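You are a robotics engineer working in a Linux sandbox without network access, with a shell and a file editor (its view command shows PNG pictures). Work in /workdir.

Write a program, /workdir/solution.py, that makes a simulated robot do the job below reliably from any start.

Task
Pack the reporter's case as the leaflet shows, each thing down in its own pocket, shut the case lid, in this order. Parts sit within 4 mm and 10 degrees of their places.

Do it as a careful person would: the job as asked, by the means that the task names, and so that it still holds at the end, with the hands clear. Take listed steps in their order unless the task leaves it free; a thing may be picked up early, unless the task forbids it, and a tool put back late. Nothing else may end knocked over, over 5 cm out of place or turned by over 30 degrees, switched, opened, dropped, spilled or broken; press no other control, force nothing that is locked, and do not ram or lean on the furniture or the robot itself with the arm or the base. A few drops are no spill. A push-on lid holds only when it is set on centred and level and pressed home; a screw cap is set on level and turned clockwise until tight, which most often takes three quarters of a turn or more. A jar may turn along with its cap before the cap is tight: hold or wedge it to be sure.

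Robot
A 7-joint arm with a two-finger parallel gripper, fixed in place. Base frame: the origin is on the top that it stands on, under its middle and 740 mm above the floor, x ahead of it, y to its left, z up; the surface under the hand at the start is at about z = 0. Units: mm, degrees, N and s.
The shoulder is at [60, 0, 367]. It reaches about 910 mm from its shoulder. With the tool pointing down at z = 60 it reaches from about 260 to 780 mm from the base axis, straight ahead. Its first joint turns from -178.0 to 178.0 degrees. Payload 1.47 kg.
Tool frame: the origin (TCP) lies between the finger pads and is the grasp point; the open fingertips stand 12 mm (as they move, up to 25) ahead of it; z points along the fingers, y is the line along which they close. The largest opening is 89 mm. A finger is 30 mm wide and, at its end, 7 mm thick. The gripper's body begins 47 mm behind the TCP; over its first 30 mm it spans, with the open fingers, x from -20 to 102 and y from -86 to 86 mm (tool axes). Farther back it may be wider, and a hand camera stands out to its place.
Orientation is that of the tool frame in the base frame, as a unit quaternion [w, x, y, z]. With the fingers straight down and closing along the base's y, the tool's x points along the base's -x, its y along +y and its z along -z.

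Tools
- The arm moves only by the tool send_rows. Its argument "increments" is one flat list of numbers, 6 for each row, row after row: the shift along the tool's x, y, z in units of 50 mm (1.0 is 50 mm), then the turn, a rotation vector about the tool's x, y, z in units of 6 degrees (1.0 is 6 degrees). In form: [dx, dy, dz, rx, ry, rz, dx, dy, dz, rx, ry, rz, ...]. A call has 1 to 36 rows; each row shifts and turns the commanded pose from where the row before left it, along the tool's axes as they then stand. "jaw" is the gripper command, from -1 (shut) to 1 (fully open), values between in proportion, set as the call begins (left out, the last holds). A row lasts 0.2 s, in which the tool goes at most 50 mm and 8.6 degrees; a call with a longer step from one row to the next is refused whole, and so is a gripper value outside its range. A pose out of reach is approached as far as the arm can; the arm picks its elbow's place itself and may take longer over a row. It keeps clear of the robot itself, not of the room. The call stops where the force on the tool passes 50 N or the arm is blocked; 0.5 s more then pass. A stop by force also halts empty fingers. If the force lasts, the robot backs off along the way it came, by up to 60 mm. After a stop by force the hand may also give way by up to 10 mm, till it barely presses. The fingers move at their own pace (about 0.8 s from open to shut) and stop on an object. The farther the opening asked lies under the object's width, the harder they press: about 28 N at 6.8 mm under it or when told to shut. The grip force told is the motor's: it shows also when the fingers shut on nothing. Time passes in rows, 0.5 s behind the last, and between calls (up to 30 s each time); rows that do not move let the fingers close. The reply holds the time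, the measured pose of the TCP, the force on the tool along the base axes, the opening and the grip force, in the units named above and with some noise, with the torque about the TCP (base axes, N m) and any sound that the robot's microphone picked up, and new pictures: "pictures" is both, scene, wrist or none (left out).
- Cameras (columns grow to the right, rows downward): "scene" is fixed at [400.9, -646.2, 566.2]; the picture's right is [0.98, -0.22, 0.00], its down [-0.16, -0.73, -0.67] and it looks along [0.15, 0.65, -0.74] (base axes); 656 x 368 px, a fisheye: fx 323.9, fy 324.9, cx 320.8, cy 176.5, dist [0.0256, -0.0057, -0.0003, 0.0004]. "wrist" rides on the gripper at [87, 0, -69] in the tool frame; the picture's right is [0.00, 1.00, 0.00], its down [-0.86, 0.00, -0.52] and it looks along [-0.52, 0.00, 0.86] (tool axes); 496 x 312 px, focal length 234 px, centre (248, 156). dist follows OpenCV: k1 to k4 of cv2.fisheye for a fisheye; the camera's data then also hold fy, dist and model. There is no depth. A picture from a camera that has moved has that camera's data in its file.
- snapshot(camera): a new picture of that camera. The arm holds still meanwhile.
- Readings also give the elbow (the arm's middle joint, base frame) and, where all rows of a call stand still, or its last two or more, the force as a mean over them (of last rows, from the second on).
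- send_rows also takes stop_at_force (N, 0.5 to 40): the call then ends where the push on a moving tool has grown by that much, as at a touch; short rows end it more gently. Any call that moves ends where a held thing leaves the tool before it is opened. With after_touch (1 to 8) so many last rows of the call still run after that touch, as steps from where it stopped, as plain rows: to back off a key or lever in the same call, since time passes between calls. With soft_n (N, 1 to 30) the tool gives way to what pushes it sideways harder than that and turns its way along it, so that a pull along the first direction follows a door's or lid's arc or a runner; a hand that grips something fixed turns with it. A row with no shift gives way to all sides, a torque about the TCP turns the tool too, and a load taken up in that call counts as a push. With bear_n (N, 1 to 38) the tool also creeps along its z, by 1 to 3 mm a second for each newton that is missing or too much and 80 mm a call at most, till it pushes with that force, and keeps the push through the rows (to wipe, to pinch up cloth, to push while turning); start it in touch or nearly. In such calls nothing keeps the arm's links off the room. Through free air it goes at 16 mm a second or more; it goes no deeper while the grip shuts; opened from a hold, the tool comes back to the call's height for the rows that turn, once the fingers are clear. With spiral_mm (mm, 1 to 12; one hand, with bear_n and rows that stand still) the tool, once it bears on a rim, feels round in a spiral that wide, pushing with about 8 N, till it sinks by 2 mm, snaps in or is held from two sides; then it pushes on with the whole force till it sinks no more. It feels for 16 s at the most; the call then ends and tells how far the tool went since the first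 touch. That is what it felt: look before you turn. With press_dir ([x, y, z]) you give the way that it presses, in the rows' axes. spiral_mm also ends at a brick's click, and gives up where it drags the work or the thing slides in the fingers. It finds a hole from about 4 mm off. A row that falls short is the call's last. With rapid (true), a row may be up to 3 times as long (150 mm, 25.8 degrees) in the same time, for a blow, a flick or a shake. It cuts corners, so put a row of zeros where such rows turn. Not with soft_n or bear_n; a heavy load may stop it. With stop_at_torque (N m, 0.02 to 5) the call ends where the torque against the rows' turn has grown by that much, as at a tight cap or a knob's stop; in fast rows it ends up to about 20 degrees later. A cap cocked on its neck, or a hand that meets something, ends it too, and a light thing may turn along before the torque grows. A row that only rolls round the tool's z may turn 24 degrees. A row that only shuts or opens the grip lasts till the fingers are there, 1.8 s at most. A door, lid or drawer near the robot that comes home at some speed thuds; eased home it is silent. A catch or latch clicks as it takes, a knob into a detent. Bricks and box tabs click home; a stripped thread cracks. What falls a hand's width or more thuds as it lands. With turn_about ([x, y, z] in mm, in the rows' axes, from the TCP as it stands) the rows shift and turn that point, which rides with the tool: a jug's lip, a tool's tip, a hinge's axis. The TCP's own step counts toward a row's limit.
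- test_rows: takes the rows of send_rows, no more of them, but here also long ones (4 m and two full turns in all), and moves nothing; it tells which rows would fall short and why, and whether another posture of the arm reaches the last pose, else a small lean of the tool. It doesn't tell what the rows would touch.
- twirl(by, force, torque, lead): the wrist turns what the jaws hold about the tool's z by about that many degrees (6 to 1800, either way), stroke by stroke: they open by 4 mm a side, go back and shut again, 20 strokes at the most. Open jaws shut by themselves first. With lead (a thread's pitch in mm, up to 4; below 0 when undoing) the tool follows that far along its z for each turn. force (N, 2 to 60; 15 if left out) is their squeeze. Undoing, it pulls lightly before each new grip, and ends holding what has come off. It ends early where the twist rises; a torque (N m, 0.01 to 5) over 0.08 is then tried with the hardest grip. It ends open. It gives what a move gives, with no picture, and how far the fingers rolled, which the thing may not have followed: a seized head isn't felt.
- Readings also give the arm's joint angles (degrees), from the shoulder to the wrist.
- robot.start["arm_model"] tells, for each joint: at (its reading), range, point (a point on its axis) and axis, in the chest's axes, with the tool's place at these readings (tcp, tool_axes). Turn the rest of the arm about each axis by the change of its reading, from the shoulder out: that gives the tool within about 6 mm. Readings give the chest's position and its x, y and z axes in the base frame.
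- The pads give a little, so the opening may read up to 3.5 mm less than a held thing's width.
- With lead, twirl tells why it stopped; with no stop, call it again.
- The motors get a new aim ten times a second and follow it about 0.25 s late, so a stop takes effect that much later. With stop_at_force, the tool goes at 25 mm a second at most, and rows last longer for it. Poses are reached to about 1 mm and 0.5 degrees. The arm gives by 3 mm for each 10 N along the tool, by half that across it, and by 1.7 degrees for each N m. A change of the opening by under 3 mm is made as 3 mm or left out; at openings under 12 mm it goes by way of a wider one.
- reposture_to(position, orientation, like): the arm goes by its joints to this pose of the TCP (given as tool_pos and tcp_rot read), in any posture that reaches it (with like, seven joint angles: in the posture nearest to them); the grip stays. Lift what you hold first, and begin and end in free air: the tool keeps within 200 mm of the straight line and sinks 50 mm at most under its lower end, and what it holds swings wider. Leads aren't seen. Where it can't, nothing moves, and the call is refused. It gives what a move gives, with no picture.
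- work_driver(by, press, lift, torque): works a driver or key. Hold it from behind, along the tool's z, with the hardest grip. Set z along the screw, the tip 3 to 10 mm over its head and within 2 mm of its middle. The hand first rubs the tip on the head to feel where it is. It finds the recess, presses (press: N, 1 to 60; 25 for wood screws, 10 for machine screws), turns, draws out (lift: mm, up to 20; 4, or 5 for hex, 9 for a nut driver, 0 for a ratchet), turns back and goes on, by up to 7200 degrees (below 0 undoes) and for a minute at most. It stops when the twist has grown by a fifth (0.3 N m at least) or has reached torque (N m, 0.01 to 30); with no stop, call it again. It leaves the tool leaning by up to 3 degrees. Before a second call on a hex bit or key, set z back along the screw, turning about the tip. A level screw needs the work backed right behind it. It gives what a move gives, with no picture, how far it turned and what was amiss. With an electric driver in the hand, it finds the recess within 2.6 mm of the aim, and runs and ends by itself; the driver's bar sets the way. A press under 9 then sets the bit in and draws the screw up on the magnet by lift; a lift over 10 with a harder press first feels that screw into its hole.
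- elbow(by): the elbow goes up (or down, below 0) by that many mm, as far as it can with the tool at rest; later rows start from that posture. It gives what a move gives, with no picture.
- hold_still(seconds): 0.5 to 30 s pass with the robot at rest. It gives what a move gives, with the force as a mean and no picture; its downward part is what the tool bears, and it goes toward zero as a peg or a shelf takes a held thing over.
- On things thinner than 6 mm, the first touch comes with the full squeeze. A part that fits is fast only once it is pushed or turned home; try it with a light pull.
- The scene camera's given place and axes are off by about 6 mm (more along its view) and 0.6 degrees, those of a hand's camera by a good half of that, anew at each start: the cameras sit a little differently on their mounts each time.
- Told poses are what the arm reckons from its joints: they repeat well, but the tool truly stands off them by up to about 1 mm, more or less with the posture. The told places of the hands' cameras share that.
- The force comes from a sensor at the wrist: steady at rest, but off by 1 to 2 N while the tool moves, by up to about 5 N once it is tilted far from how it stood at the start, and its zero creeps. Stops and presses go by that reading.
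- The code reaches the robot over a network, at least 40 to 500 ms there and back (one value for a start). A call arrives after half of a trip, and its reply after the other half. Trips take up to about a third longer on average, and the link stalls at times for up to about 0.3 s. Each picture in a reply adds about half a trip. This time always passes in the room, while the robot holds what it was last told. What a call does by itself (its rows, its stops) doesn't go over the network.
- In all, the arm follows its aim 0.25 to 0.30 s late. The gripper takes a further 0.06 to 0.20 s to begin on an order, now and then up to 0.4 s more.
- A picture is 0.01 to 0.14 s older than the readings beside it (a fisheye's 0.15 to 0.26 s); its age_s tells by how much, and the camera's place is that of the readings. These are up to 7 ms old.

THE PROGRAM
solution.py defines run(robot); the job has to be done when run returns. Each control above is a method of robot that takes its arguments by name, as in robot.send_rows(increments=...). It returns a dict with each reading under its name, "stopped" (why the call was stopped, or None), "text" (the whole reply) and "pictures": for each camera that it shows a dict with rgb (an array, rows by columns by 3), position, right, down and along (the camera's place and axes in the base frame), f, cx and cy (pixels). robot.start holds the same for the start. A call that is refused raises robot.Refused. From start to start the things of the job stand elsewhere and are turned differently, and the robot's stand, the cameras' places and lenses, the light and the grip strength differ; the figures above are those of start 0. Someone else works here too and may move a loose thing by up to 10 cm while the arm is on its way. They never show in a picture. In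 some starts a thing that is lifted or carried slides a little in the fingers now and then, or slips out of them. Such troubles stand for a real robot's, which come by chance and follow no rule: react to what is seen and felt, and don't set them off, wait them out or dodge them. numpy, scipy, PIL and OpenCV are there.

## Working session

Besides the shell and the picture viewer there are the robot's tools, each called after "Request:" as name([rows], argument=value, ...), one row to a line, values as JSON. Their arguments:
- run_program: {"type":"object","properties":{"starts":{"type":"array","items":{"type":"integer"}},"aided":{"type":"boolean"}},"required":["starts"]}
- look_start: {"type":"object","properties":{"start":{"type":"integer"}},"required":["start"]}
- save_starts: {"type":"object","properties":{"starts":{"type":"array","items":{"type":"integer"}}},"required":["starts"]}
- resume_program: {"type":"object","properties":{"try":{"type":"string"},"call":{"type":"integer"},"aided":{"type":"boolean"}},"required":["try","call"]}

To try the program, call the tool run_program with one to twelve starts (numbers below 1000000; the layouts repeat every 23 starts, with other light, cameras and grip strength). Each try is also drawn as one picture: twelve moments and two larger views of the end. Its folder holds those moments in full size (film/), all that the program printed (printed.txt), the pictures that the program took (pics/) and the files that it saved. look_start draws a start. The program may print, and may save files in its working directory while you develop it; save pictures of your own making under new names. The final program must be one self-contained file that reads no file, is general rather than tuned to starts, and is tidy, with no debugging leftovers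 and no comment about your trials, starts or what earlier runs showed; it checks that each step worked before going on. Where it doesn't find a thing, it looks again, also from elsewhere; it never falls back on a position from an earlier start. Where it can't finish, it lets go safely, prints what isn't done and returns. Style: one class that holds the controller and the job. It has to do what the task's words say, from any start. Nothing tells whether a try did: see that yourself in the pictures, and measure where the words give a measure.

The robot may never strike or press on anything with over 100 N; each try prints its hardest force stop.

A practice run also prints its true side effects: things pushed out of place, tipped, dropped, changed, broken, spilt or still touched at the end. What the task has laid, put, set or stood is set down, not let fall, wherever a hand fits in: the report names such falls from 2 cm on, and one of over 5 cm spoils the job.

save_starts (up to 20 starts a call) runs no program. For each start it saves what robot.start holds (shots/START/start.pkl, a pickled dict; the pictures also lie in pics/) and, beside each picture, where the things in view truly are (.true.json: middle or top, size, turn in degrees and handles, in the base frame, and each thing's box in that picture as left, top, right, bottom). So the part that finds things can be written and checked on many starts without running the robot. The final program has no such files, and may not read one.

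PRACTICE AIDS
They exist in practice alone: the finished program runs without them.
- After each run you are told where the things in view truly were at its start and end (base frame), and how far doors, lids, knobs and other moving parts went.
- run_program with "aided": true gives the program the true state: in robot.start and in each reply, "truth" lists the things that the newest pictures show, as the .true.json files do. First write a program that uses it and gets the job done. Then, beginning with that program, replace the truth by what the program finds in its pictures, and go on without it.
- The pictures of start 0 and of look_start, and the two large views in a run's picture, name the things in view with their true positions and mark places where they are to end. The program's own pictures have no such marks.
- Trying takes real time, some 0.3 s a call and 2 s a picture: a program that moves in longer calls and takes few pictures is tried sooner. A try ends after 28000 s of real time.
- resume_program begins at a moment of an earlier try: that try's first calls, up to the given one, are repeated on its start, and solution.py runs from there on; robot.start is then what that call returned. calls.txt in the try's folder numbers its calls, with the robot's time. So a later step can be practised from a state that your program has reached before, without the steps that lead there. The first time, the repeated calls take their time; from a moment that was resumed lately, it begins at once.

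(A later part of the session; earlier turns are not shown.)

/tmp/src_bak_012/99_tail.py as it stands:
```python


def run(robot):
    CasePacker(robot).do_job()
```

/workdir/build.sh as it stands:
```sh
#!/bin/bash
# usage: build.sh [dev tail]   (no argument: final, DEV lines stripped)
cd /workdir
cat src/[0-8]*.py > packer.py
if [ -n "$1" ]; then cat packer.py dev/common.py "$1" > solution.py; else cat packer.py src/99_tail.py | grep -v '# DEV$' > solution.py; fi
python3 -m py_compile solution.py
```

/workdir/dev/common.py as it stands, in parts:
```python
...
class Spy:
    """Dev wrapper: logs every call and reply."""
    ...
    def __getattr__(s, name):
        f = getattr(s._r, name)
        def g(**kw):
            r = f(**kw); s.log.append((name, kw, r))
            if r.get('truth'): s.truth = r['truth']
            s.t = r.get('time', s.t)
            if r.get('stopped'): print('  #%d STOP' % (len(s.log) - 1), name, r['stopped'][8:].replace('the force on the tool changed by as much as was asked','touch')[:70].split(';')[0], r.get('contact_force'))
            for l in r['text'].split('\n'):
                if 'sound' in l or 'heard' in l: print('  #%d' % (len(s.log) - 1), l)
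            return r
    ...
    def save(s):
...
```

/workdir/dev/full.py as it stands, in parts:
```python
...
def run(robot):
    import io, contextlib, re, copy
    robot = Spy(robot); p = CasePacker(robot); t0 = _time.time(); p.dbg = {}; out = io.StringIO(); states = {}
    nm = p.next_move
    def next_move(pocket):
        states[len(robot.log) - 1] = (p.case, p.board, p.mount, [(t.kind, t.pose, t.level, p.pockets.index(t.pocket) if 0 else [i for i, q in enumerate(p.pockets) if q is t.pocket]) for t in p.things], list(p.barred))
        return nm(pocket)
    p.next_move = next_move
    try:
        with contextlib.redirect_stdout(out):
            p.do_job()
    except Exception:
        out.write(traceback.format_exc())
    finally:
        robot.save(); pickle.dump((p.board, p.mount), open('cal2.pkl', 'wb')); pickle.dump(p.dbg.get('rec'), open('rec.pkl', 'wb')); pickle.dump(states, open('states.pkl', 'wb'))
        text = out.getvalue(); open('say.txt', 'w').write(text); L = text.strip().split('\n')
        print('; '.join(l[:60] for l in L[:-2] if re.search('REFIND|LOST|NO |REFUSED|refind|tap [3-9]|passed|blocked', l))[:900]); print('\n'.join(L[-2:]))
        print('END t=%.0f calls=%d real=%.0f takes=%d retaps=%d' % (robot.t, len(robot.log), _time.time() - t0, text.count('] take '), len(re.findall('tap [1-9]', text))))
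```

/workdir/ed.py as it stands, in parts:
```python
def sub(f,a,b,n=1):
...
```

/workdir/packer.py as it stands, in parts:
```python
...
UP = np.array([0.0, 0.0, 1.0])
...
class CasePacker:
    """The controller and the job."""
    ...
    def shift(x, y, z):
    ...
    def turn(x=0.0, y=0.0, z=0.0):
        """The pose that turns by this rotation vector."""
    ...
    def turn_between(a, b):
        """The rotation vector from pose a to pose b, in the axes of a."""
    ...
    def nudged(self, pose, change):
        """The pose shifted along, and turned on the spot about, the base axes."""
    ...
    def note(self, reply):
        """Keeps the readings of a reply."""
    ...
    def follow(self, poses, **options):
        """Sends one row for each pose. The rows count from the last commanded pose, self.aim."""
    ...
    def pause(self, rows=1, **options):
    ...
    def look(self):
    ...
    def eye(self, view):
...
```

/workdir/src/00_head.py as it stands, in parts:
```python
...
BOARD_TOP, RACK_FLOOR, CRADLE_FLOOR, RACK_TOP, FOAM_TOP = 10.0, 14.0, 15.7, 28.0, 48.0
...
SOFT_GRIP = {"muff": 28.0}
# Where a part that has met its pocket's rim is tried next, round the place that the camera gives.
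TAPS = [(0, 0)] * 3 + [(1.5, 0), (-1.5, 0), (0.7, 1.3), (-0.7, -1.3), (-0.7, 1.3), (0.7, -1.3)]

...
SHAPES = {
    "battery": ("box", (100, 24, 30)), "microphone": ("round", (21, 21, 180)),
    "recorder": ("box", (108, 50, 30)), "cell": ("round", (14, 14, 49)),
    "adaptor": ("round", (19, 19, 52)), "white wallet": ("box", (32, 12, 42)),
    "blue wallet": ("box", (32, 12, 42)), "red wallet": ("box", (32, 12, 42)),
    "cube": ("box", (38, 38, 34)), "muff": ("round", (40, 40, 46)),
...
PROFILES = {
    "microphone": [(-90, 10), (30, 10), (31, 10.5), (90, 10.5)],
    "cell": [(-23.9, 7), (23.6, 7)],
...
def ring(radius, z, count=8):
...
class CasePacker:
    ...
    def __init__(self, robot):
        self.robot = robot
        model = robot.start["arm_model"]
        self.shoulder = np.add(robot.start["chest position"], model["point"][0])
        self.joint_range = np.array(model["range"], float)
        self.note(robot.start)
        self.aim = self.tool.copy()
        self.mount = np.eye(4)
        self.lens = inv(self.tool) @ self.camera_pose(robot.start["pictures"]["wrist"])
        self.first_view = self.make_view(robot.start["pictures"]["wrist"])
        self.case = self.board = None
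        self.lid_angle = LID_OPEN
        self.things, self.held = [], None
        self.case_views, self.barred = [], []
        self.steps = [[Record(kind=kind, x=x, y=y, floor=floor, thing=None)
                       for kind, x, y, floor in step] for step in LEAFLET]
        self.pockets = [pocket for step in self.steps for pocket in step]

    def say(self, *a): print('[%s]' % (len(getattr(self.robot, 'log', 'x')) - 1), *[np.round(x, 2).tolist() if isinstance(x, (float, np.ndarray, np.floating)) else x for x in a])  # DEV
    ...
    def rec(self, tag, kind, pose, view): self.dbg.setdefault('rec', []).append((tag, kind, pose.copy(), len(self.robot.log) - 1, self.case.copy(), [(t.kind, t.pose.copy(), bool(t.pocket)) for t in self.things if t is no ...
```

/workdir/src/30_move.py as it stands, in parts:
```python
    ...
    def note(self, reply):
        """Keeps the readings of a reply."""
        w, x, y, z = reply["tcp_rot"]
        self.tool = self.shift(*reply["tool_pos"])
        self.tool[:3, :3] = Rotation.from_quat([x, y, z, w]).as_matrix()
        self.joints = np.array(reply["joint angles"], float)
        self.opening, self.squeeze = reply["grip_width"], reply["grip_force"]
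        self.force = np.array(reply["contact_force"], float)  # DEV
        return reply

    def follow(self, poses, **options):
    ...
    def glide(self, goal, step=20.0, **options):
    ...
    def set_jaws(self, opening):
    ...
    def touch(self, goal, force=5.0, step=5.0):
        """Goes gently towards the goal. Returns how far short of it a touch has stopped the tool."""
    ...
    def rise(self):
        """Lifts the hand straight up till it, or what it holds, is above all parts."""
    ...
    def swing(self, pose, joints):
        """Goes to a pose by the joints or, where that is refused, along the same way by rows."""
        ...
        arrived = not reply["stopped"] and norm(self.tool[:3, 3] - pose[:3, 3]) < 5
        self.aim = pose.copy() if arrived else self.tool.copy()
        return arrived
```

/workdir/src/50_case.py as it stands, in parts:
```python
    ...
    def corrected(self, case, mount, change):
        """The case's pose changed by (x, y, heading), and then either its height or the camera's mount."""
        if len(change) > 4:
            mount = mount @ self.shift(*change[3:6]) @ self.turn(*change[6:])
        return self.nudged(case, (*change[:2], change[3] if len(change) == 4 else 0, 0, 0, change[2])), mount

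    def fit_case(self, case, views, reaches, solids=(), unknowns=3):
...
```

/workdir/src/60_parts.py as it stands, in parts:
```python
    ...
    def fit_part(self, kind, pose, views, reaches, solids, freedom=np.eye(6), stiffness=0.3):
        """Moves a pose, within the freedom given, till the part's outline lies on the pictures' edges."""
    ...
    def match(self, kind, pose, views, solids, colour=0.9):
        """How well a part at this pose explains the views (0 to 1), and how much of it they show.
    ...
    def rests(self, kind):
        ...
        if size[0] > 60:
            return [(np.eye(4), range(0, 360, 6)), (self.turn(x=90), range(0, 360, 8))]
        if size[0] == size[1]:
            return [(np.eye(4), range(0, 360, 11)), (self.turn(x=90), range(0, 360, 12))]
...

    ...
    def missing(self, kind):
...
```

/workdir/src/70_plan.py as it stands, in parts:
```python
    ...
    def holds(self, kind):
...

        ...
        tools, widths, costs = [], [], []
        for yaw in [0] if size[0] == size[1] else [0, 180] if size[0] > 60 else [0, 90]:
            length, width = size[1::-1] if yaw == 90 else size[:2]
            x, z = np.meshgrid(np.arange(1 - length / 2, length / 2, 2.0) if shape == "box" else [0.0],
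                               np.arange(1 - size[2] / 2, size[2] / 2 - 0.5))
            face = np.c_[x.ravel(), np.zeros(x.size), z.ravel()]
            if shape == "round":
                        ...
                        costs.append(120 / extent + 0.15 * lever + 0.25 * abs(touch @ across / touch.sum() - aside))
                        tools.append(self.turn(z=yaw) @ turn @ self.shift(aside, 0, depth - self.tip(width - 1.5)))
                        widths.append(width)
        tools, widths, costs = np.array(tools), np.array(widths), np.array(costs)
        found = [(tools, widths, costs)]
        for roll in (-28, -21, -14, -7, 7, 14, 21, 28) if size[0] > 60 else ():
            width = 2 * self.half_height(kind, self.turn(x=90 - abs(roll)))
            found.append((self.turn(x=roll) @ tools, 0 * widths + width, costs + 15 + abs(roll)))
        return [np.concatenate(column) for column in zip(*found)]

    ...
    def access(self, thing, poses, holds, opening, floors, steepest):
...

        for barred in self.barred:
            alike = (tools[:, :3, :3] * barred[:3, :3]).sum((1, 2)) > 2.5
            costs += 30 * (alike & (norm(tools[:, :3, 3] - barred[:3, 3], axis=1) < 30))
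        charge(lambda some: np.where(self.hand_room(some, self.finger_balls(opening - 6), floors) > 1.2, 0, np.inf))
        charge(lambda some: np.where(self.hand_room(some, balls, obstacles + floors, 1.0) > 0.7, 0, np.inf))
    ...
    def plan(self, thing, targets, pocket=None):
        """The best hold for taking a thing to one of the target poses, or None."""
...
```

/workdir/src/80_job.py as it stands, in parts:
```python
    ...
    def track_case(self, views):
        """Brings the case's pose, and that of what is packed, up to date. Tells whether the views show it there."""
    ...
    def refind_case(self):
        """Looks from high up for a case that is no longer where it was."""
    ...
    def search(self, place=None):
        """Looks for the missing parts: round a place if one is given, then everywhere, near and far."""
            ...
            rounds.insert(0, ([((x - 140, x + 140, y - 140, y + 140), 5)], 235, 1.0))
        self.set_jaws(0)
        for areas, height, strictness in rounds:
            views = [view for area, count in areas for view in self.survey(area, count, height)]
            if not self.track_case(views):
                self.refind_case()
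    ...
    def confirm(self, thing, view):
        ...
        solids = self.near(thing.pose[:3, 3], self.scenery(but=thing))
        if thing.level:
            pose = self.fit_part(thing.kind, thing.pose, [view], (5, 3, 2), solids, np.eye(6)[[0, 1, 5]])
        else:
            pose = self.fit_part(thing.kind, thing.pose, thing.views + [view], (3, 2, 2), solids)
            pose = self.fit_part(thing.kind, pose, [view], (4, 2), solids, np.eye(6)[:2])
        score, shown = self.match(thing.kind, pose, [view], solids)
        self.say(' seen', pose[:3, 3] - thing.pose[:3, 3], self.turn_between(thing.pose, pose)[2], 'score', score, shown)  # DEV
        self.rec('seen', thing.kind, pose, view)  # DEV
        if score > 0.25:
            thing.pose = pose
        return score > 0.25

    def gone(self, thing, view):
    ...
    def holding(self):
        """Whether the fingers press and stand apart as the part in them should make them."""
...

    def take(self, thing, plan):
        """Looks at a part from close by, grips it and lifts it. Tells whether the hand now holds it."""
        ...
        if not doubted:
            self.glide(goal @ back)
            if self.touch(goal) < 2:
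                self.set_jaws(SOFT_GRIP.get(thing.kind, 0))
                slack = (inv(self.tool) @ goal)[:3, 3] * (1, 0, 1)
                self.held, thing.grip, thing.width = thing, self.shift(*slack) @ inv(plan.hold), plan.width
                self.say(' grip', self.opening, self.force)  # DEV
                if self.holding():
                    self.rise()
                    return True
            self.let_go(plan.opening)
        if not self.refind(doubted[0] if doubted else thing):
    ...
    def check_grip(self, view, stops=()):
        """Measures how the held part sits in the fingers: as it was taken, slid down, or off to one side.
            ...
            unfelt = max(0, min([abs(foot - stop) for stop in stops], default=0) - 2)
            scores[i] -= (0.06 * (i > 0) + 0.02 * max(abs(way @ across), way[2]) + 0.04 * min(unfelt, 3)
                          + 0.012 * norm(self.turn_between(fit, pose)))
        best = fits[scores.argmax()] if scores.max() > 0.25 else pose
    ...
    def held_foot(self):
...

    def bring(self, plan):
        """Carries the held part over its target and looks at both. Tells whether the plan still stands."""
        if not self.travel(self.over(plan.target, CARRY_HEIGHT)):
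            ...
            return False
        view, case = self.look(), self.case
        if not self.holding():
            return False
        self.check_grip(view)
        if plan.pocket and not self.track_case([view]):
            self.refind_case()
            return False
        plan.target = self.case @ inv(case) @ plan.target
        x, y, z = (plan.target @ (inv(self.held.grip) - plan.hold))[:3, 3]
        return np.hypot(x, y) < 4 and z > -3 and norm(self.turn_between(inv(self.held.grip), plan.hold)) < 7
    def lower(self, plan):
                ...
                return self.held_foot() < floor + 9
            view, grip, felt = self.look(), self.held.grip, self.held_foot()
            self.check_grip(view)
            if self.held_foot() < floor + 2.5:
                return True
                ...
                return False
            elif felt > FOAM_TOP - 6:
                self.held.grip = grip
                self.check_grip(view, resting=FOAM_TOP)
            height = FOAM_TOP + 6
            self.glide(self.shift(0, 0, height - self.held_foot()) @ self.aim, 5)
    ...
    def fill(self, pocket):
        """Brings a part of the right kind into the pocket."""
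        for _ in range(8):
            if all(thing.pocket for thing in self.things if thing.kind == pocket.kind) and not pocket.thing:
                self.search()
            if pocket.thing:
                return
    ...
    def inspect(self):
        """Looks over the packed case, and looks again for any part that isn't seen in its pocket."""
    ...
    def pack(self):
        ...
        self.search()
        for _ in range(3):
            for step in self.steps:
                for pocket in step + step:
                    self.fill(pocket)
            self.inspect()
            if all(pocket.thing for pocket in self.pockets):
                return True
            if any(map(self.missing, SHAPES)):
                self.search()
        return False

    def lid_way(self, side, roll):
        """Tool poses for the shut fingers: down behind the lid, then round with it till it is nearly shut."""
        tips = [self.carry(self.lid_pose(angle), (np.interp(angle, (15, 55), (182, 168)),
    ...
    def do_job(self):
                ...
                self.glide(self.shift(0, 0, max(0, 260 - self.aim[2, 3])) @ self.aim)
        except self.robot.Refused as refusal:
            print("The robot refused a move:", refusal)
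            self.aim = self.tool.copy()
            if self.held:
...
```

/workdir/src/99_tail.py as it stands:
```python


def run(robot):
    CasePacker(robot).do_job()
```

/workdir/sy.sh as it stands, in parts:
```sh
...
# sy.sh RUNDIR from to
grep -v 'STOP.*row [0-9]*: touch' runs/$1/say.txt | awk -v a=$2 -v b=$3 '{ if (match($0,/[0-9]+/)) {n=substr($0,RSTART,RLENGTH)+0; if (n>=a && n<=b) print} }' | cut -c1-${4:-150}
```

```bash
cd /workdir && cat > dev/exp3.py <<'EOF'
def run(robot):
    robot = Spy(robot); p = CasePacker.__new__(CasePacker); p.robot = robot; p.note(robot.start); p.aim = p.tool.copy()
    def show(tag, pic='none'):
        r = p.pause(2, pictures=pic)
        print(tag, r['tool_pos'], p.turn_between(t0, p.tool).round(1), r['contact_force'], r['torque'], r['grip_width'], [(t['name'][:4], t.get('centre')[2]) for t in r.get('truth') or [] if 'blue' in t['name'] or 'pod' in t['name']] if pic != 'none' else '')
        return r
    t0 = p.tool.copy(); r = show('start')
    for i in range(7):
        f, t = np.array(r['contact_force']), np.array(r['torque'])
        a = p.nudged(p.aim, np.r_[0.15 * f[:2], 0.3 * f[2], 2 * t]) @ p.shift(0, 0, -4.5)
        p.follow([a @ p.shift(x, 0, 0) @ p.turn(z=z) for x, z in ((1, 0), (0, 1), (-1, 0), (0, -1)) * 2] + [a]); r = show('pull', 'wrist')
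    robot.save()
EOF
./build.sh dev/exp3.py
```

```text
(no output)
```

Request:
resume_program(try="013_start13", call=196, aided=true)

```text
start 13: the program ran to its end; ended at 438 s after 15 calls; force stops 0; side effects: rk blue is still touched; picture: runs/018_start13/film.png
truly, at the start (base frame, mm): field recorder middle [746.0, 21.0, 25.0], turned 174.0 degrees; interview microphone middle [671.0, -135.0, 26.0], turned 135.0 degrees; teal battery pack middle [727.0, -106.0, 25.0], turned -67.0 degrees; green spare cell middle [690.0, -35.0, 35.0], turned 177.0 degrees; green spare cell middle [644.0, -243.0, 35.0], turned -174.0 degrees; green spare cell middle [557.0, -109.0, 35.0], turned -145.0 degrees; barrel adaptor middle [299.0, 193.0, 36.0], turned -91.0 degrees; barrel adaptor middle [226.0, 219.0, 40.0], turned 135.0 degrees; barrel adaptor middle [332.0, 320.0, 36.0], turned 55.0 degrees; red card wallet middle [372.0, 380.0, 31.0], turned -92.0 degrees; blue card wallet middle [225.0, 269.0, 36.0], turned -47.0 degrees; white card wallet middle [276.0, 400.0, 31.0], turned -93.0 degrees; gaffer tape roll middle [361.0, 268.0, 23.0], turned -114.0 degrees; purple earphone pod middle [226.0, 372.0, 23.0], turned -151.0 degrees; yellow wind muff middle [457.0, 344.0, 33.0], turned 98.0 degrees; news cube middle [170.0, 327.0, 27.0], turned 104.0 degrees
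truly, at the end (base frame, mm): field recorder middle [612.0, 87.0, 49.0], turned 135.0 degrees; interview microphone middle [506.0, 31.0, 45.0], turned 135.0 degrees; teal battery pack middle [568.0, 44.0, 49.0], turned 135.0 degrees; green spare cell middle [500.0, 93.0, 43.0], turned 56.0 degrees; green spare cell middle [521.0, 114.0, 43.0], turned -173.0 degrees; green spare cell middle [542.0, 136.0, 43.0], turned -118.0 degrees; green spare cell middle [563.0, 157.0, 43.0], turned -76.0 degrees; barrel adaptor middle [505.0, 152.0, 44.0], turned -61.0 degrees; barrel adaptor middle [533.0, 179.0, 44.0], turned -15.0 degrees; barrel adaptor middle [477.0, 122.0, 44.0], turned 15.0 degrees; red card wallet middle [373.0, 380.0, 31.0], turned -92.0 degrees; blue card wallet middle [225.0, 269.0, 36.0], turned -45.0 degrees; white card wallet middle [509.0, 210.0, 45.0], turned -45.0 degrees; gaffer tape roll middle [361.0, 268.0, 23.0], turned -114.0 degrees; purple earphone pod middle [226.0, 372.0, 23.0], turned -151.0 degrees; yellow wind muff middle [457.0, 344.0, 33.0], turned 98.0 degrees
start [226.4, 271.1, 68.4] [0. 0. 0.] [0.4, 1.0, -0.1] [-0.01, 0.01, 0.25] 12.0 
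pull [226.4, 271.0, 68.9] [-0.3  0.  -0.4] [2.1, 3.7, -12.4] [0.02, -0.02, 0.02] 12.0 [('blue', 31.0), ('purp', 23.0)]
pull [226.5, 271.4, 70.1] [-0.6 -0.2 -0.5] [-2.3, -2.6, -11.5] [0.01, -0.08, 0.03] 12.0 [('blue', 33.0), ('purp', 23.0)]
pull [226.1, 271.5, 71.4] [-0.6 -0.1 -0.5] [-3.3, -3.9, -8.9] [-0.01, -0.08, 0.01] 12.0 [('blue', 34.0), ('purp', 23.0)]
pull [226.5, 271.5, 72.5] [-0.6 -0.  -0.3] [-1.6, -1.9, -12.5] [-0.04, -0.02, 0.12] 12.0 [('blue', 35.0), ('purp', 23.0)]
pull [226.6, 271.8, 73.3] [-0.6 -0.2 -0.4] [-1.5, -1.9, -12.8] [-0.03, -0.04, -0.04] 12.0 [('blue', 35.0), ('purp', 23.0)]
pull [226.5, 271.7, 74.1] [-0.5 -0.1 -0.5] [-1.7, -2.2, -12.9] [-0.01, -0.05, -0.07] 12.0 [('blue', 36.0), ('purp', 23.0)]
pull [226.6, 271.9, 74.5] [-0.7 -0.2 -0.5] [-1.6, -1.7, -12.6] [-0.05, -0.05, -0.04] 12.0 [('blue', 36.0), ('purp', 23.0)]
```

```bash
cd /workdir && cat > dev/exp3.py <<'EOF'
def run(robot):
    robot = Spy(robot); p = CasePacker.__new__(CasePacker); p.robot = robot; p.note(robot.start); p.aim = p.tool.copy()
    def show(tag, pic='none'):
        r = p.pause(2, pictures=pic)
        print(tag, r['tool_pos'], p.turn_between(t0, p.tool).round(1), r['contact_force'], r['torque'], r['grip_width'], [(t['name'][:4], t.get('centre')) for t in r.get('truth') or [] if 'blue' in t['name'] or 'pod' in t['name']] if pic != 'none' else '')
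        return r
    t0 = p.tool.copy(); r = show('start')
    for i in range(7):
        f, t = np.array(r['contact_force']), np.array(r['torque'])
        a = p.nudged(p.aim, np.r_[0.15 * f[:2], 0.3 * f[2] + 4.5, 2 * t])
        foot = p.shift(*(a @ inv(t0) @ [225, 269, 18, 1])[:3]); ax = np.array([.7071, .7071, 0])
        p.follow([foot @ p.turn(*ax * s) @ inv(foot) @ a for s in (4, 8, 4, 0, -4, -8, -4, 0) * 2]); r = show('pull', 'wrist')
    robot.save()
EOF
./build.sh dev/exp3.py
```

```text
(no output)
```

Request:
resume_program(try="013_start13", call=196, aided=true)

```text
start 13: the program ran to its end; ended at 445 s after 15 calls; force stops 0; side effects: none; picture: runs/019_start13/film.png
truly, at the start (base frame, mm): field recorder middle [746.0, 21.0, 25.0], turned 174.0 degrees; interview microphone middle [671.0, -135.0, 26.0], turned 135.0 degrees; teal battery pack middle [727.0, -106.0, 25.0], turned -67.0 degrees; green spare cell middle [690.0, -35.0, 35.0], turned 177.0 degrees; green spare cell middle [644.0, -243.0, 35.0], turned -174.0 degrees; green spare cell middle [557.0, -109.0, 35.0], turned -145.0 degrees; barrel adaptor middle [299.0, 193.0, 36.0], turned -91.0 degrees; barrel adaptor middle [226.0, 219.0, 40.0], turned 135.0 degrees; barrel adaptor middle [332.0, 320.0, 36.0], turned 55.0 degrees; red card wallet middle [372.0, 380.0, 31.0], turned -92.0 degrees; blue card wallet middle [225.0, 269.0, 36.0], turned -47.0 degrees; white card wallet middle [276.0, 400.0, 31.0], turned -93.0 degrees; gaffer tape roll middle [361.0, 268.0, 23.0], turned -114.0 degrees; purple earphone pod middle [226.0, 372.0, 23.0], turned -151.0 degrees; yellow wind muff middle [457.0, 344.0, 33.0], turned 98.0 degrees; news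 cube middle [170.0, 327.0, 27.0], turned 104.0 degrees
truly, at the end (base frame, mm): field recorder middle [612.0, 87.0, 49.0], turned 135.0 degrees; interview microphone middle [506.0, 30.0, 44.0], turned 135.0 degrees; teal battery pack middle [568.0, 44.0, 49.0], turned 135.0 degrees; green spare cell middle [500.0, 93.0, 43.0], turned 56.0 degrees; green spare cell middle [521.0, 114.0, 43.0], turned -173.0 degrees; green spare cell middle [542.0, 135.0, 43.0], turned -118.0 degrees; green spare cell middle [563.0, 156.0, 43.0], turned -76.0 degrees; barrel adaptor middle [505.0, 152.0, 44.0], turned -61.0 degrees; barrel adaptor middle [533.0, 179.0, 44.0], turned -15.0 degrees; barrel adaptor middle [477.0, 122.0, 44.0], turned 15.0 degrees; red card wallet middle [372.0, 380.0, 31.0], turned -92.0 degrees; blue card wallet middle [225.0, 269.0, 37.0], turned -45.0 degrees; white card wallet middle [509.0, 210.0, 45.0], turned -45.0 degrees; gaffer tape roll middle [361.0, 268.0, 23.0], turned -114.0 degrees; purple earphone pod middle [226.0, 372.0, 23.0], turned -151.0 degrees; yellow wind muff middle [457.0, 344.0, 33.0], turned 98.0 degrees
start [226.4, 271.1, 68.4] [0. 0. 0.] [0.4, 1.2, 0.0] [-0.03, 0.0, 0.25] 12.0 
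pull [226.3, 271.5, 72.2] [-0.4 -0.4 -0.3] [0.4, 3.1, -2.9] [-0.07, 0.11, 0.05] 12.0 [('blue', [225.0, 269.0, 33.0]), ('purp', [226.0, 372.0, 23.0])]
pull [225.6, 271.9, 75.7] [-0.2 -0.7 -0.4] [0.7, 2.6, -0.3] [-0.08, 0.1, 0.01] 12.0 [('blue', [225.0, 269.0, 34.0]), ('purp', [226.0, 372.0, 23.0])]
pull [226.0, 271.7, 79.7] [-0.3 -0.9 -0.4] [1.0, 3.4, -3.2] [-0.05, 0.04, 0.05] 12.0 [('blue', [225.0, 269.0, 36.0]), ('purp', [226.0, 372.0, 23.0])]
pull [225.8, 271.8, 82.6] [-0.1 -0.9 -0.4] [-1.7, -1.8, 0.7] [-0.06, 0.03, -0.03] 11.6 [('blue', [225.0, 269.0, 37.0]), ('purp', [226.0, 372.0, 23.0])]
  #10 STOP send_rows in row 4: the held thing left the tool [-0.4, 0.0, 0.0]
pull [227.9, 269.8, 87.8] [ 2.5 -1.1 -0.9] [-0.5, 0.2, 0.0] [-0.03, -0.07, 0.02] 0.0 [('blue', [225.0, 269.0, 37.0]), ('purp', [226.0, 372.0, 23.0])]
pull [227.9, 269.1, 91.9] [ 2.4 -0.9 -0.9] [-0.1, 0.1, -0.6] [-0.03, -0.01, 0.01] 0.0 [('blue', [225.0, 269.0, 37.0]), ('purp', [226.0, 372.0, 23.0])]
pull [227.4, 269.4, 95.7] [ 2.2 -0.8 -0.8] [-0.5, 0.3, -0.3] [-0.06, -0.07, 0.01] 0.0 [('blue', [225.0, 269.0, 37.0]), ('purp', [226.0, 372.0, 23.0])]
```

```bash
cd /workdir && cat > dev/exp3.py <<'EOF'
def run(robot):
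    robot = Spy(robot); p = CasePacker.__new__(CasePacker); p.robot = robot; p.note(robot.start); p.aim = p.tool.copy()
    def show(tag, pic='none'):
        r = p.pause(2, pictures=pic)
        print(tag, r['tool_pos'][2], r['contact_force'], r['torque'], [(t.get('centre')[2]) for t in r.get('truth') or [] if 'blue' in t['name'] or 'pod' in t['name']] if pic != 'none' else '')
        return r
    t0 = p.tool.copy(); r = show('start')
    for i in range(14):
        f, t = np.array(r['contact_force']), np.array(r['torque'])
        R = p.tool[:3, :3]; give = R @ (R.T @ (f + 21 * UP) * (0.15, 0.15, 0.3))
        a = p.nudged(p.aim, np.r_[give, 2 * t])
        p.follow([a @ p.shift(x, 0, 0) @ p.turn(z=z) for x, z in ((.6, 0), (0, .6), (-.6, 0), (0, -.6))] + [a]); r = show('pull', 'wrist')
    robot.save()
EOF
./build.sh dev/exp3.py
```

```text
(no output)
```

Request:
resume_program(try="013_start13", call=196, aided=true)

```text
start 13: the program ran to its end; ended at 453 s after 29 calls; force stops 0; side effects: rk blue is still touched; picture: runs/020_start13/film.png
truly, at the start (base frame, mm): field recorder middle [746.0, 21.0, 25.0], turned 174.0 degrees; interview microphone middle [671.0, -135.0, 26.0], turned 135.0 degrees; teal battery pack middle [727.0, -106.0, 25.0], turned -67.0 degrees; green spare cell middle [690.0, -35.0, 35.0], turned 177.0 degrees; green spare cell middle [644.0, -243.0, 35.0], turned -174.0 degrees; green spare cell middle [557.0, -109.0, 35.0], turned -145.0 degrees; barrel adaptor middle [299.0, 193.0, 36.0], turned -91.0 degrees; barrel adaptor middle [226.0, 219.0, 40.0], turned 135.0 degrees; barrel adaptor middle [332.0, 320.0, 36.0], turned 55.0 degrees; red card wallet middle [372.0, 380.0, 31.0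], turned -92.0 degrees; blue card wallet middle [225.0, 269.0, 36.0], turned -47.0 degrees; white card wallet middle [276.0, 400.0, 31.0], turned -93.0 degrees; gaffer tape roll middle [361.0, 268.0, 23.0], turned -114.0 degrees; purple earphone pod middle [226.0, 372.0, 23.0], turned -151.0 degrees; yellow wind muff middle [457.0, 344.0, 33.0], turned 98.0 degrees; news cube middle [170.0, 327.0, 27.0], turned 104.0 degrees
truly, at the end (base frame, mm): field recorder middle [612.0, 87.0, 49.0], turned 135.0 degrees; interview microphone middle [506.0, 30.0, 45.0], turned 135.0 degrees; teal battery pack middle [568.0, 44.0, 49.0], turned 135.0 degrees; green spare cell middle [500.0, 93.0, 43.0], turned 57.0 degrees; green spare cell middle [520.0, 114.0, 43.0], turned -173.0 degrees; green spare cell middle [542.0, 135.0, 43.0], turned -117.0 degrees; green spare cell middle [563.0, 156.0, 43.0], turned -76.0 degrees; barrel adaptor middle [505.0, 152.0, 44.0], turned -61.0 degrees; barrel adaptor middle [533.0, 179.0, 44.0], turned -15.0 degrees; barrel adaptor middle [477.0, 122.0, 44.0], turned 15.0 degrees; red card wallet middle [372.0, 379.0, 31.0], turned -92.0 degrees; blue card wallet middle [226.0, 269.0, 68.0], turned -45.0 degrees; white card wallet middle [509.0, 210.0, 45.0], turned -45.0 degrees; gaffer tape roll middle [361.0, 267.0, 23.0], turned -114.0 degrees; purple earphone pod middle [226.0, 371.0, 23.0], turned -151.0 degrees; yellow wind muff middle [456.0, 343.0, 33.0], turned 98.0 degrees
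start 68.4 [0.4, 1.2, 0.0] [-0.03, 0.0, 0.25] 
pull 69.1 [3.2, 5.5, -16.3] [0.01, -0.02, 0.04] [31.0, 23.0]
pull 71.0 [-2.0, -2.4, -17.9] [0.03, -0.11, 0.03] [33.0, 23.0]
pull 71.5 [-2.1, -2.6, -17.7] [-0.04, -0.05, 0.05] [34.0, 23.0]
pull 73.7 [-2.1, -2.5, -13.0] [-0.06, -0.02, 0.0] [36.0, 23.0]
pull 76.4 [-1.5, -2.1, -13.3] [-0.03, -0.03, 0.02] [38.0, 23.0]
pull 78.3 [-1.3, -1.9, -12.6] [-0.03, 0.0, 0.01] [40.0, 23.0]
pull 79.5 [1.3, 2.3, -20.2] [0.01, -0.05, -0.01] [41.0, 23.0]
pull 80.8 [-1.4, -1.5, -16.0] [0.01, -0.08, 0.01] [42.0, 23.0]
pull 82.0 [-1.1, -1.3, -14.9] [-0.06, -0.03, 0.02] [43.0, 23.0]
pull 83.0 [0.0, -0.6, -19.3] [0.07, -0.08, -0.01] [44.0, 23.0]
pull 89.5 [-0.4, 0.0, -0.4] [0.0, -0.07, 0.02] [50.0, 23.0]
pull 94.9 [-0.2, 0.1, -0.2] [-0.02, -0.02, 0.0] [56.0, 23.0]
pull 101.2 [0.0, 0.2, -0.6] [-0.03, 0.0, 0.0] [62.0, 23.0]
pull 107.4 [-0.2, 0.2, -0.6] [-0.04, -0.04, 0.0] [68.0, 23.0]
```

```bash
cd /workdir
grep -H -B3 'LOST' runs/*/say.txt | cut -c1-140; grep -h 'STOP' runs/*/say.txt | sed 's/.*STOP//; s/row [0-9]*//; s/\[.*//' | sort | uniq -c; grep -c . runs/013_start13/printed.txt; git status 2>/dev/null | head -1; grep -n "resting" src/*.py
```

```text
runs/011_start0/say.txt-  #125 STOP reposture_to  thing left the tool [1.6, 0.9, 0.3]
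runs/011_start0/say.txt-  #125 heard: thud
runs/011_start0/say.txt-[125]  NO WAY
runs/011_start0/say.txt:[125]  LOST 0.0
--
runs/011_start0/say.txt-  #336 STOP send_rows in row 6: touch [-0.1, 0.1, 0.1]
runs/011_start0/say.txt-  #339 STOP send_rows in row 8: touch [-0.2, 0.2, 0.1]
runs/011_start0/say.txt-[339]  tap 1 off [3.18, -0.81, 7.42] [-0.2, 0.2, 0.1] 30.0
runs/011_start0/say.txt:[340]  LOST 30.0
--
runs/011_start3/say.txt-[139]  in hand None [-0.0, -0.13, -0.0] [0.0, 0.0, 0.0] [0.29, 0.29, 0.29, 0.08]
runs/011_start3/say.txt-  #141 STOP send_rows in row 8: the held thing left the tool [0.3, 0.2, -1.4]
runs/011_start3/say.txt-[141]  tap 0 off [-0.13, -0.05, 49.68] [0.3, 0.2, -1.4] 0.0
runs/011_start3/say.txt:[142]  LOST 0.0
--
runs/011_start3/say.txt-[267]  seen [-0.29, 0.33, 0.0] 0.0 score 0.75 1.0
runs/011_start3/say.txt-[270]  grip 18.7 [0.3, 0.4, -0.7]
runs/011_start3/say.txt-  #271 STOP send_rows in row 6: the held thing left the tool [-0.1, -0.1, -1.2]
runs/011_start3/say.txt:[271]  LOST 0.0
--
runs/011_start3/say.txt-[368]  seen [-0.09, -0.16, 0.0] 0.0 score 0.8 1.0
runs/011_start3/say.txt-[371]  grip 13.7 [0.4, -0.1, -0.7]
runs/011_start3/say.txt-  #374 STOP send_rows in row 1: the held thing left the tool [-0.2, 0.2, -1.0]
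runs/011_start3/say.txt:[374]  LOST 0.0
--
runs/013_start7/say.txt-[36]  seen [-0.1, -0.92, 0.0] -0.03 score 0.66 1.0
runs/013_start7/say.txt-[39]  grip 23.9 [-0.5, 1.5, 1.6]
runs/013_start7/say.txt-  #40 STOP send_rows in row 5: the held thing left the tool [0.1, -0.1, -0.2]
runs/013_start7/say.txt:[40]  LOST 0.0
--
runs/013_start7/say.txt-[185]  grip 14.0 [0.0, -0.2, -0.1]
runs/013_start7/say.txt-  #188 STOP reposture_to  thing left the tool [1.2, 0.8, -0.2]
runs/013_start7/say.txt-[188]  NO WAY
runs/013_start7/say.txt:[188]  LOST 0.0
--
runs/013_start7/say.txt-[263] REFUSED [-54.0, 34.8, -3.5, 110.0, 59.5, 31.3, 73.0] [-73.23, 54.5, 0.0, 84.03, 60.36, 75.91, -138.35] it foun
runs/013_start7/say.txt-  #264 STOP send_rows in row 28: the held thing left the tool [0.7, 0.0, -0.6]
runs/013_start7/say.txt-[264]  NO WAY
runs/013_start7/say.txt:[264]  LOST 0.0
      2  reposture_to  thing left the tool 
      5  send_rows in : the held thing left the tool 
    266  send_rows in : touch 
0
src/60_parts.py:229:        """The pose turned on the spot into the nearest way of resting level."""
src/60_parts.py:289:        """Whether a part could be there: resting on something, and neither in a rack nor in another part."""
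src/80_job.py:211:                self.check_grip(view, resting=FOAM_TOP)
```

```bash
cd /workdir && cp -r src /tmp/src_bak_$(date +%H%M) && python3 - <<'EOF'
from ed import sub
sub('00_head.py','TAPS = [(0, 0)] * 3 + [(1.5, 0), (-1.5, 0), (0.7, 1.3), (-0.7, -1.3), (-0.7, 1.3), (0.7, -1.3)]',
'''TAPS = [(0, 0), (0, 0), (1.3, 0), (-1.3, 0), (0.6, 1.2), (-0.6, -1.2), (-0.6, 1.2), (0.6, -1.2), (2.6, 0), (-2.6, 0)]

# The pull (N) on a part that sticks, the arm's give (mm/N) along the tool's axes, and when to give up.
FREEING_PULL, ARM_GIVE = 21.0, (0.15, 0.15, 0.3)
MOST_SETBACKS = {"searches": 30, "collisions": 2}''')
sub('00_head.py','"microphone": [(-90, 10), (30, 10), (31, 10.5), (90, 10.5)],','"microphone": [(-90, 9.6), (30, 10.5), (90, 10.5)],')
sub('00_head.py','''        self.case_views, self.barred = [], []
''','''        self.case_views, self.barred = [], []
        self.setbacks = dict.fromkeys(MOST_SETBACKS, 0)
''')
sub('30_move.py','''        self.force = np.array(reply["contact_force"], float)  # DEV
        return reply
''','''        self.wrench = np.array([*reply["contact_force"], *reply["torque"]], float)
        return reply

    def count_setback(self, kind):
        self.setbacks[kind] += 1
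        if self.setbacks[kind] > MOST_SETBACKS[kind]:
            raise RuntimeError(f"too many {kind}")
''')
sub('30_move.py','''        self.aim = pose.copy() if arrived else self.tool.copy()
''','''        self.aim = pose.copy() if arrived else self.tool.copy()
        if reply["stopped"] and not (self.held and not self.holding()):
            self.count_setback("collisions")
''')
sub('80_job.py','self.force','self.wrench[:3]',0)
sub('80_job.py','''        self.set_jaws(0)
        for areas, height, strictness in rounds:
''','''        self.set_jaws(0)
        for areas, height, strictness in rounds:
            self.count_setback("searches")
''')
sub('80_job.py','''        if thing.level:
            pose = self.fit_part(thing.kind, thing.pose, [view], (5, 3, 2), solids, np.eye(6)[[0, 1, 5]])
        else:
            pose = self.fit_part(thing.kind, thing.pose, thing.views + [view], (3, 2, 2), solids)
            pose = self.fit_part(thing.kind, pose, [view], (4, 2), solids, np.eye(6)[:2])
        score, shown = self.match(thing.kind, pose, [view], solids)
        self.say(' seen', pose[:3, 3] - thing.pose[:3, 3], self.turn_between(thing.pose, pose)[2], 'score', score, shown)  # DEV
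        self.rec('seen', thing.kind, pose, view)  # DEV
        if score > 0.25:
            thing.pose = pose
        return score > 0.25
''','''        pose, freedom = thing.pose, np.eye(6)[[0, 1, 5]]
        if not thing.level:
            pose, freedom = self.fit_part(thing.kind, pose, thing.views + [view], (3, 2, 2), solids), freedom[:2]
        ways = np.outer((0, -5, 5), np.cross(self.tool[:3, 1], UP))
        fits = [self.fit_part(thing.kind, self.shift(*way) @ pose, [view], (5, 3, 2), solids, freedom) for way in ways]
        scores = [self.match(thing.kind, fit, [view], solids, colour=0.5)[0] - 0.015 * norm((fit - pose)[:3, 3])
                  for fit in fits]
        best = fits[np.argmax(scores)]
        self.say(' seen', best[:3, 3] - thing.pose[:3, 3], self.turn_between(thing.pose, best)[2], 'score', np.array(scores))  # DEV
        self.rec('seen', thing.kind, best, view)  # DEV
        if max(scores) > 0.3:
            thing.pose = best
        return max(scores) > 0.3
''')
sub('80_job.py','''            self.glide(goal @ back)
            if self.touch(goal) < 2:
                self.set_jaws(SOFT_GRIP.get(thing.kind, 0))
''','''            unloaded = self.wrench
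            self.glide(goal @ back)
            if self.touch(goal) < 3:
                self.set_jaws(SOFT_GRIP.get(thing.kind, 0))
''')
sub('80_job.py','''                if self.holding():
                    self.rise()
                    return True
''','''                if self.holding() and self.pull_free(unloaded):
                    self.rise()
                    return True
''')
sub('80_job.py','''    def take(self, thing, plan):''','''    def pull_free(self, unloaded):
        """Lifts the gripped part a little and, if it sticks, wiggles it out. Tells whether it came free."""
        if not self.touch(self.shift(0, 0, 12) @ self.aim, force=9, step=4):
            return True
        for _ in range(24):
            axes, (force, torque) = self.tool[:3, :3], np.split(self.wrench - unloaded, 2)
            pulled = self.nudged(self.aim, [*axes @ ((force + FREEING_PULL * UP) @ axes * ARM_GIVE), *2 * torque])
            self.follow([pulled @ self.shift(x, 0, 0) @ self.turn(z=z) for x, z, _ in ring(0.6, 0, 4)] + [pulled] * 3)
            self.say(' STUCK', self.tool[2, 3], self.wrench - unloaded)  # DEV
            if self.wrench[2] - unloaded[2] > -5:
                return True
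        self.glide(self.tool)
        return False

    def take(self, thing, plan):''')
sub('80_job.py','''            scores[i] -= (0.06 * (i > 0) + 0.02 * max(abs(way @ across), way[2]) + 0.04 * min(unfelt, 3)
                          + 0.012 * norm(self.turn_between(fit, pose)))''','''            scores[i] -= (0.08 * (i > 0) + 0.02 * max(abs(way @ across), way[2]) + 0.04 * min(unfelt, 3)
                          + 0.012 * norm(self.turn_between(fit, pose)))''')
sub('80_job.py','''    def bring(self, plan):
''','''    def resight(self, plan, stops=()):
        """Looks at the held part and the case, and moves the target with it. Tells whether both are still there."""
        view, case = self.look(), self.case
        if not self.holding():
            return False
        self.check_grip(view, stops)
        if plan.pocket and not self.track_case([view]):
            self.rise()
            self.refind_case()
            return False
        plan.target = self.case @ inv(case) @ plan.target
        return True

    def bring(self, plan):
''')
sub('80_job.py','''        view, case = self.look(), self.case
        if not self.holding():
            return False
        self.check_grip(view)
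        if plan.pocket and not self.track_case([view]):
            self.refind_case()
            return False
        plan.target = self.case @ inv(case) @ plan.target
''','''        if not self.resight(plan):
            return False
''')
sub('80_job.py','''            view, grip, felt = self.look(), self.held.grip, self.held_foot()
            self.check_grip(view)
''','''            felt = self.held_foot()
            if not self.resight(plan, stops=(floor, FOAM_TOP - 1.5)):
                return False
''')
sub('80_job.py','''            elif felt > FOAM_TOP - 6:
                self.held.grip = grip
                self.check_grip(view, resting=FOAM_TOP)
''','')
sub('80_job.py','''            if all(thing.pocket for thing in self.things if thing.kind == pocket.kind) and not pocket.thing:
                self.search()
''','')
sub('80_job.py','''        for _ in range(3):
            for step in self.steps:
                for pocket in step + step:
                    self.fill(pocket)
            self.inspect()
            if all(pocket.thing for pocket in self.pockets):
                return True
            if any(map(self.missing, SHAPES)):
                self.search()
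        return False
''','''        for _ in range(3):
            for step in self.steps:
                for pocket in step:
                    self.fill(pocket)
                if any(self.missing(pocket.kind) for pocket in step):
                    self.search()
                for pocket in step:
                    self.fill(pocket)
            self.inspect()
            if all(pocket.thing for pocket in self.pockets):
                return True
        return False
''')
sub('80_job.py','''        except self.robot.Refused as refusal:
            print("The robot refused a move:", refusal)
''','''        except (self.robot.Refused, RuntimeError) as reason:
            print("Giving up:", reason)
''')
sub('70_plan.py','''        for barred in self.barred:
            alike = (tools[:, :3, :3] * barred[:3, :3]).sum((1, 2)) > 2.5
            costs += 30 * (alike & (norm(tools[:, :3, 3] - barred[:3, 3], axis=1) < 30))
''','''        failures = sum(((tools[:, :3, :3] * barred[:3, :3]).sum((1, 2)) > 2.7)
                       & (norm(tools[:, :3, 3] - barred[:3, 3], axis=1) < 25) for barred in self.barred)
        costs += np.where(failures > 1, np.inf, 30 * failures)
''')
sub('70_plan.py','''        for yaw in [0] if size[0] == size[1] else [0, 180] if size[0] > 60 else [0, 90]:
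            length, width = size[1::-1] if yaw == 90 else size[:2]
            x, z = np.meshgrid(np.arange(1 - length / 2, length / 2, 2.0) if shape == "box" else [0.0],
                               np.arange(1 - size[2] / 2, size[2] / 2 - 0.5))
''','''        yaws = [0] if size[0] == size[1] else [0, 180] if size[0] > 60 else [0, 90]
        for roll, yaw in product([0, 90] if size[0] > 60 else [0], yaws):
            frame = self.turn(x=roll) @ self.turn(z=yaw)
            length, width, height = np.abs(size @ frame[:3, :3]).round()
            x, z = np.meshgrid(np.arange(1 - length / 2, length / 2, 2.0) if shape == "box" else [0.0],
                               np.arange(1 - height / 2, height / 2 - 0.5))
''')
sub('70_plan.py','tools.append(self.turn(z=yaw) @ turn @','tools.append(frame @ turn @')
sub('70_plan.py','''        found = [(tools, widths, costs)]
''','''        found, plain = [(tools, widths, costs)], widths == size[1]
''')
sub('70_plan.py','found.append((self.turn(x=roll) @ tools, 0 * widths + width, costs + 15 + abs(roll)))',
 'found.append((self.turn(x=roll) @ tools[plain], np.full(plain.sum(), width), costs[plain] + 15 + abs(roll)))')
sub('60_parts.py','''            return [(np.eye(4), range(0, 360, 6)), (self.turn(x=90), range(0, 360, 8))]
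''','''            return ([(np.eye(4), range(0, 360, 6))] + [(self.turn(y=y), range(0, 360, 15)) for y in (90, -90)]
                    + [(self.turn(x=x), range(0, 360, 8)) for x in (90, -90)])
''')
sub('50_case.py','''        """The case's pose changed by (x, y, heading), and then either its height or the camera's mount."""
        if len(change) > 4:
            mount = mount @ self.shift(*change[3:6]) @ self.turn(*change[6:])
        return self.nudged(case, (*change[:2], change[3] if len(change) == 4 else 0, 0, 0, change[2])), mount
''','''        """The case's pose changed by (x, y, heading), and the camera's mount by any six further values."""
        if len(change) > 3:
            mount = mount @ self.shift(*change[3:6]) @ self.turn(*change[6:])
        return self.nudged(case, (*change[:2], 0, 0, 0, change[2])), mount
''')
s=open('dev/common.py').read()
s=s.replace("        def g(**kw):\n","        def g(**kw):\n            if len(s.log) > 900: raise KeyError('call cap')\n")
open('dev/common.py','w').write(s)
s=open('dev/full.py').read()
s=s.replace("REFIND|LOST|","REFIND|LOST|STUCK|Giving|")
open('dev/full.py','w').write(s)
EOF
./build.sh dev/full.py && export OMP_NUM_THREADS=1 && time python3 t_plan2.py 013_start7 013_start2 013_start4 013_start5
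```

```text
013_start7 micr29(t0/0) cell34(t23/23) STAGE adap42(t52/38) tape29(t15/15) 29s
013_start2 micr30(t10/0) reco52(t38/37) LAY cell8(t10/0)[31s] STAGE cell53(t30/60) tape27(t8/7) 53s
013_start4 micr29(t0/0) cell35(t30/30) LAY cell8(t10/0)[13s] STAGE cell50(t30/60) STAGE adap42(t30/60) tape27(t10/15) 42s
013_start5 STAGE micr12(t10/0) micr27(t0/0) cell31(t30/30) tape28(t15/15) 29s
real	1m22.625s
user	2m31.717s
sys	0m1.563s
```

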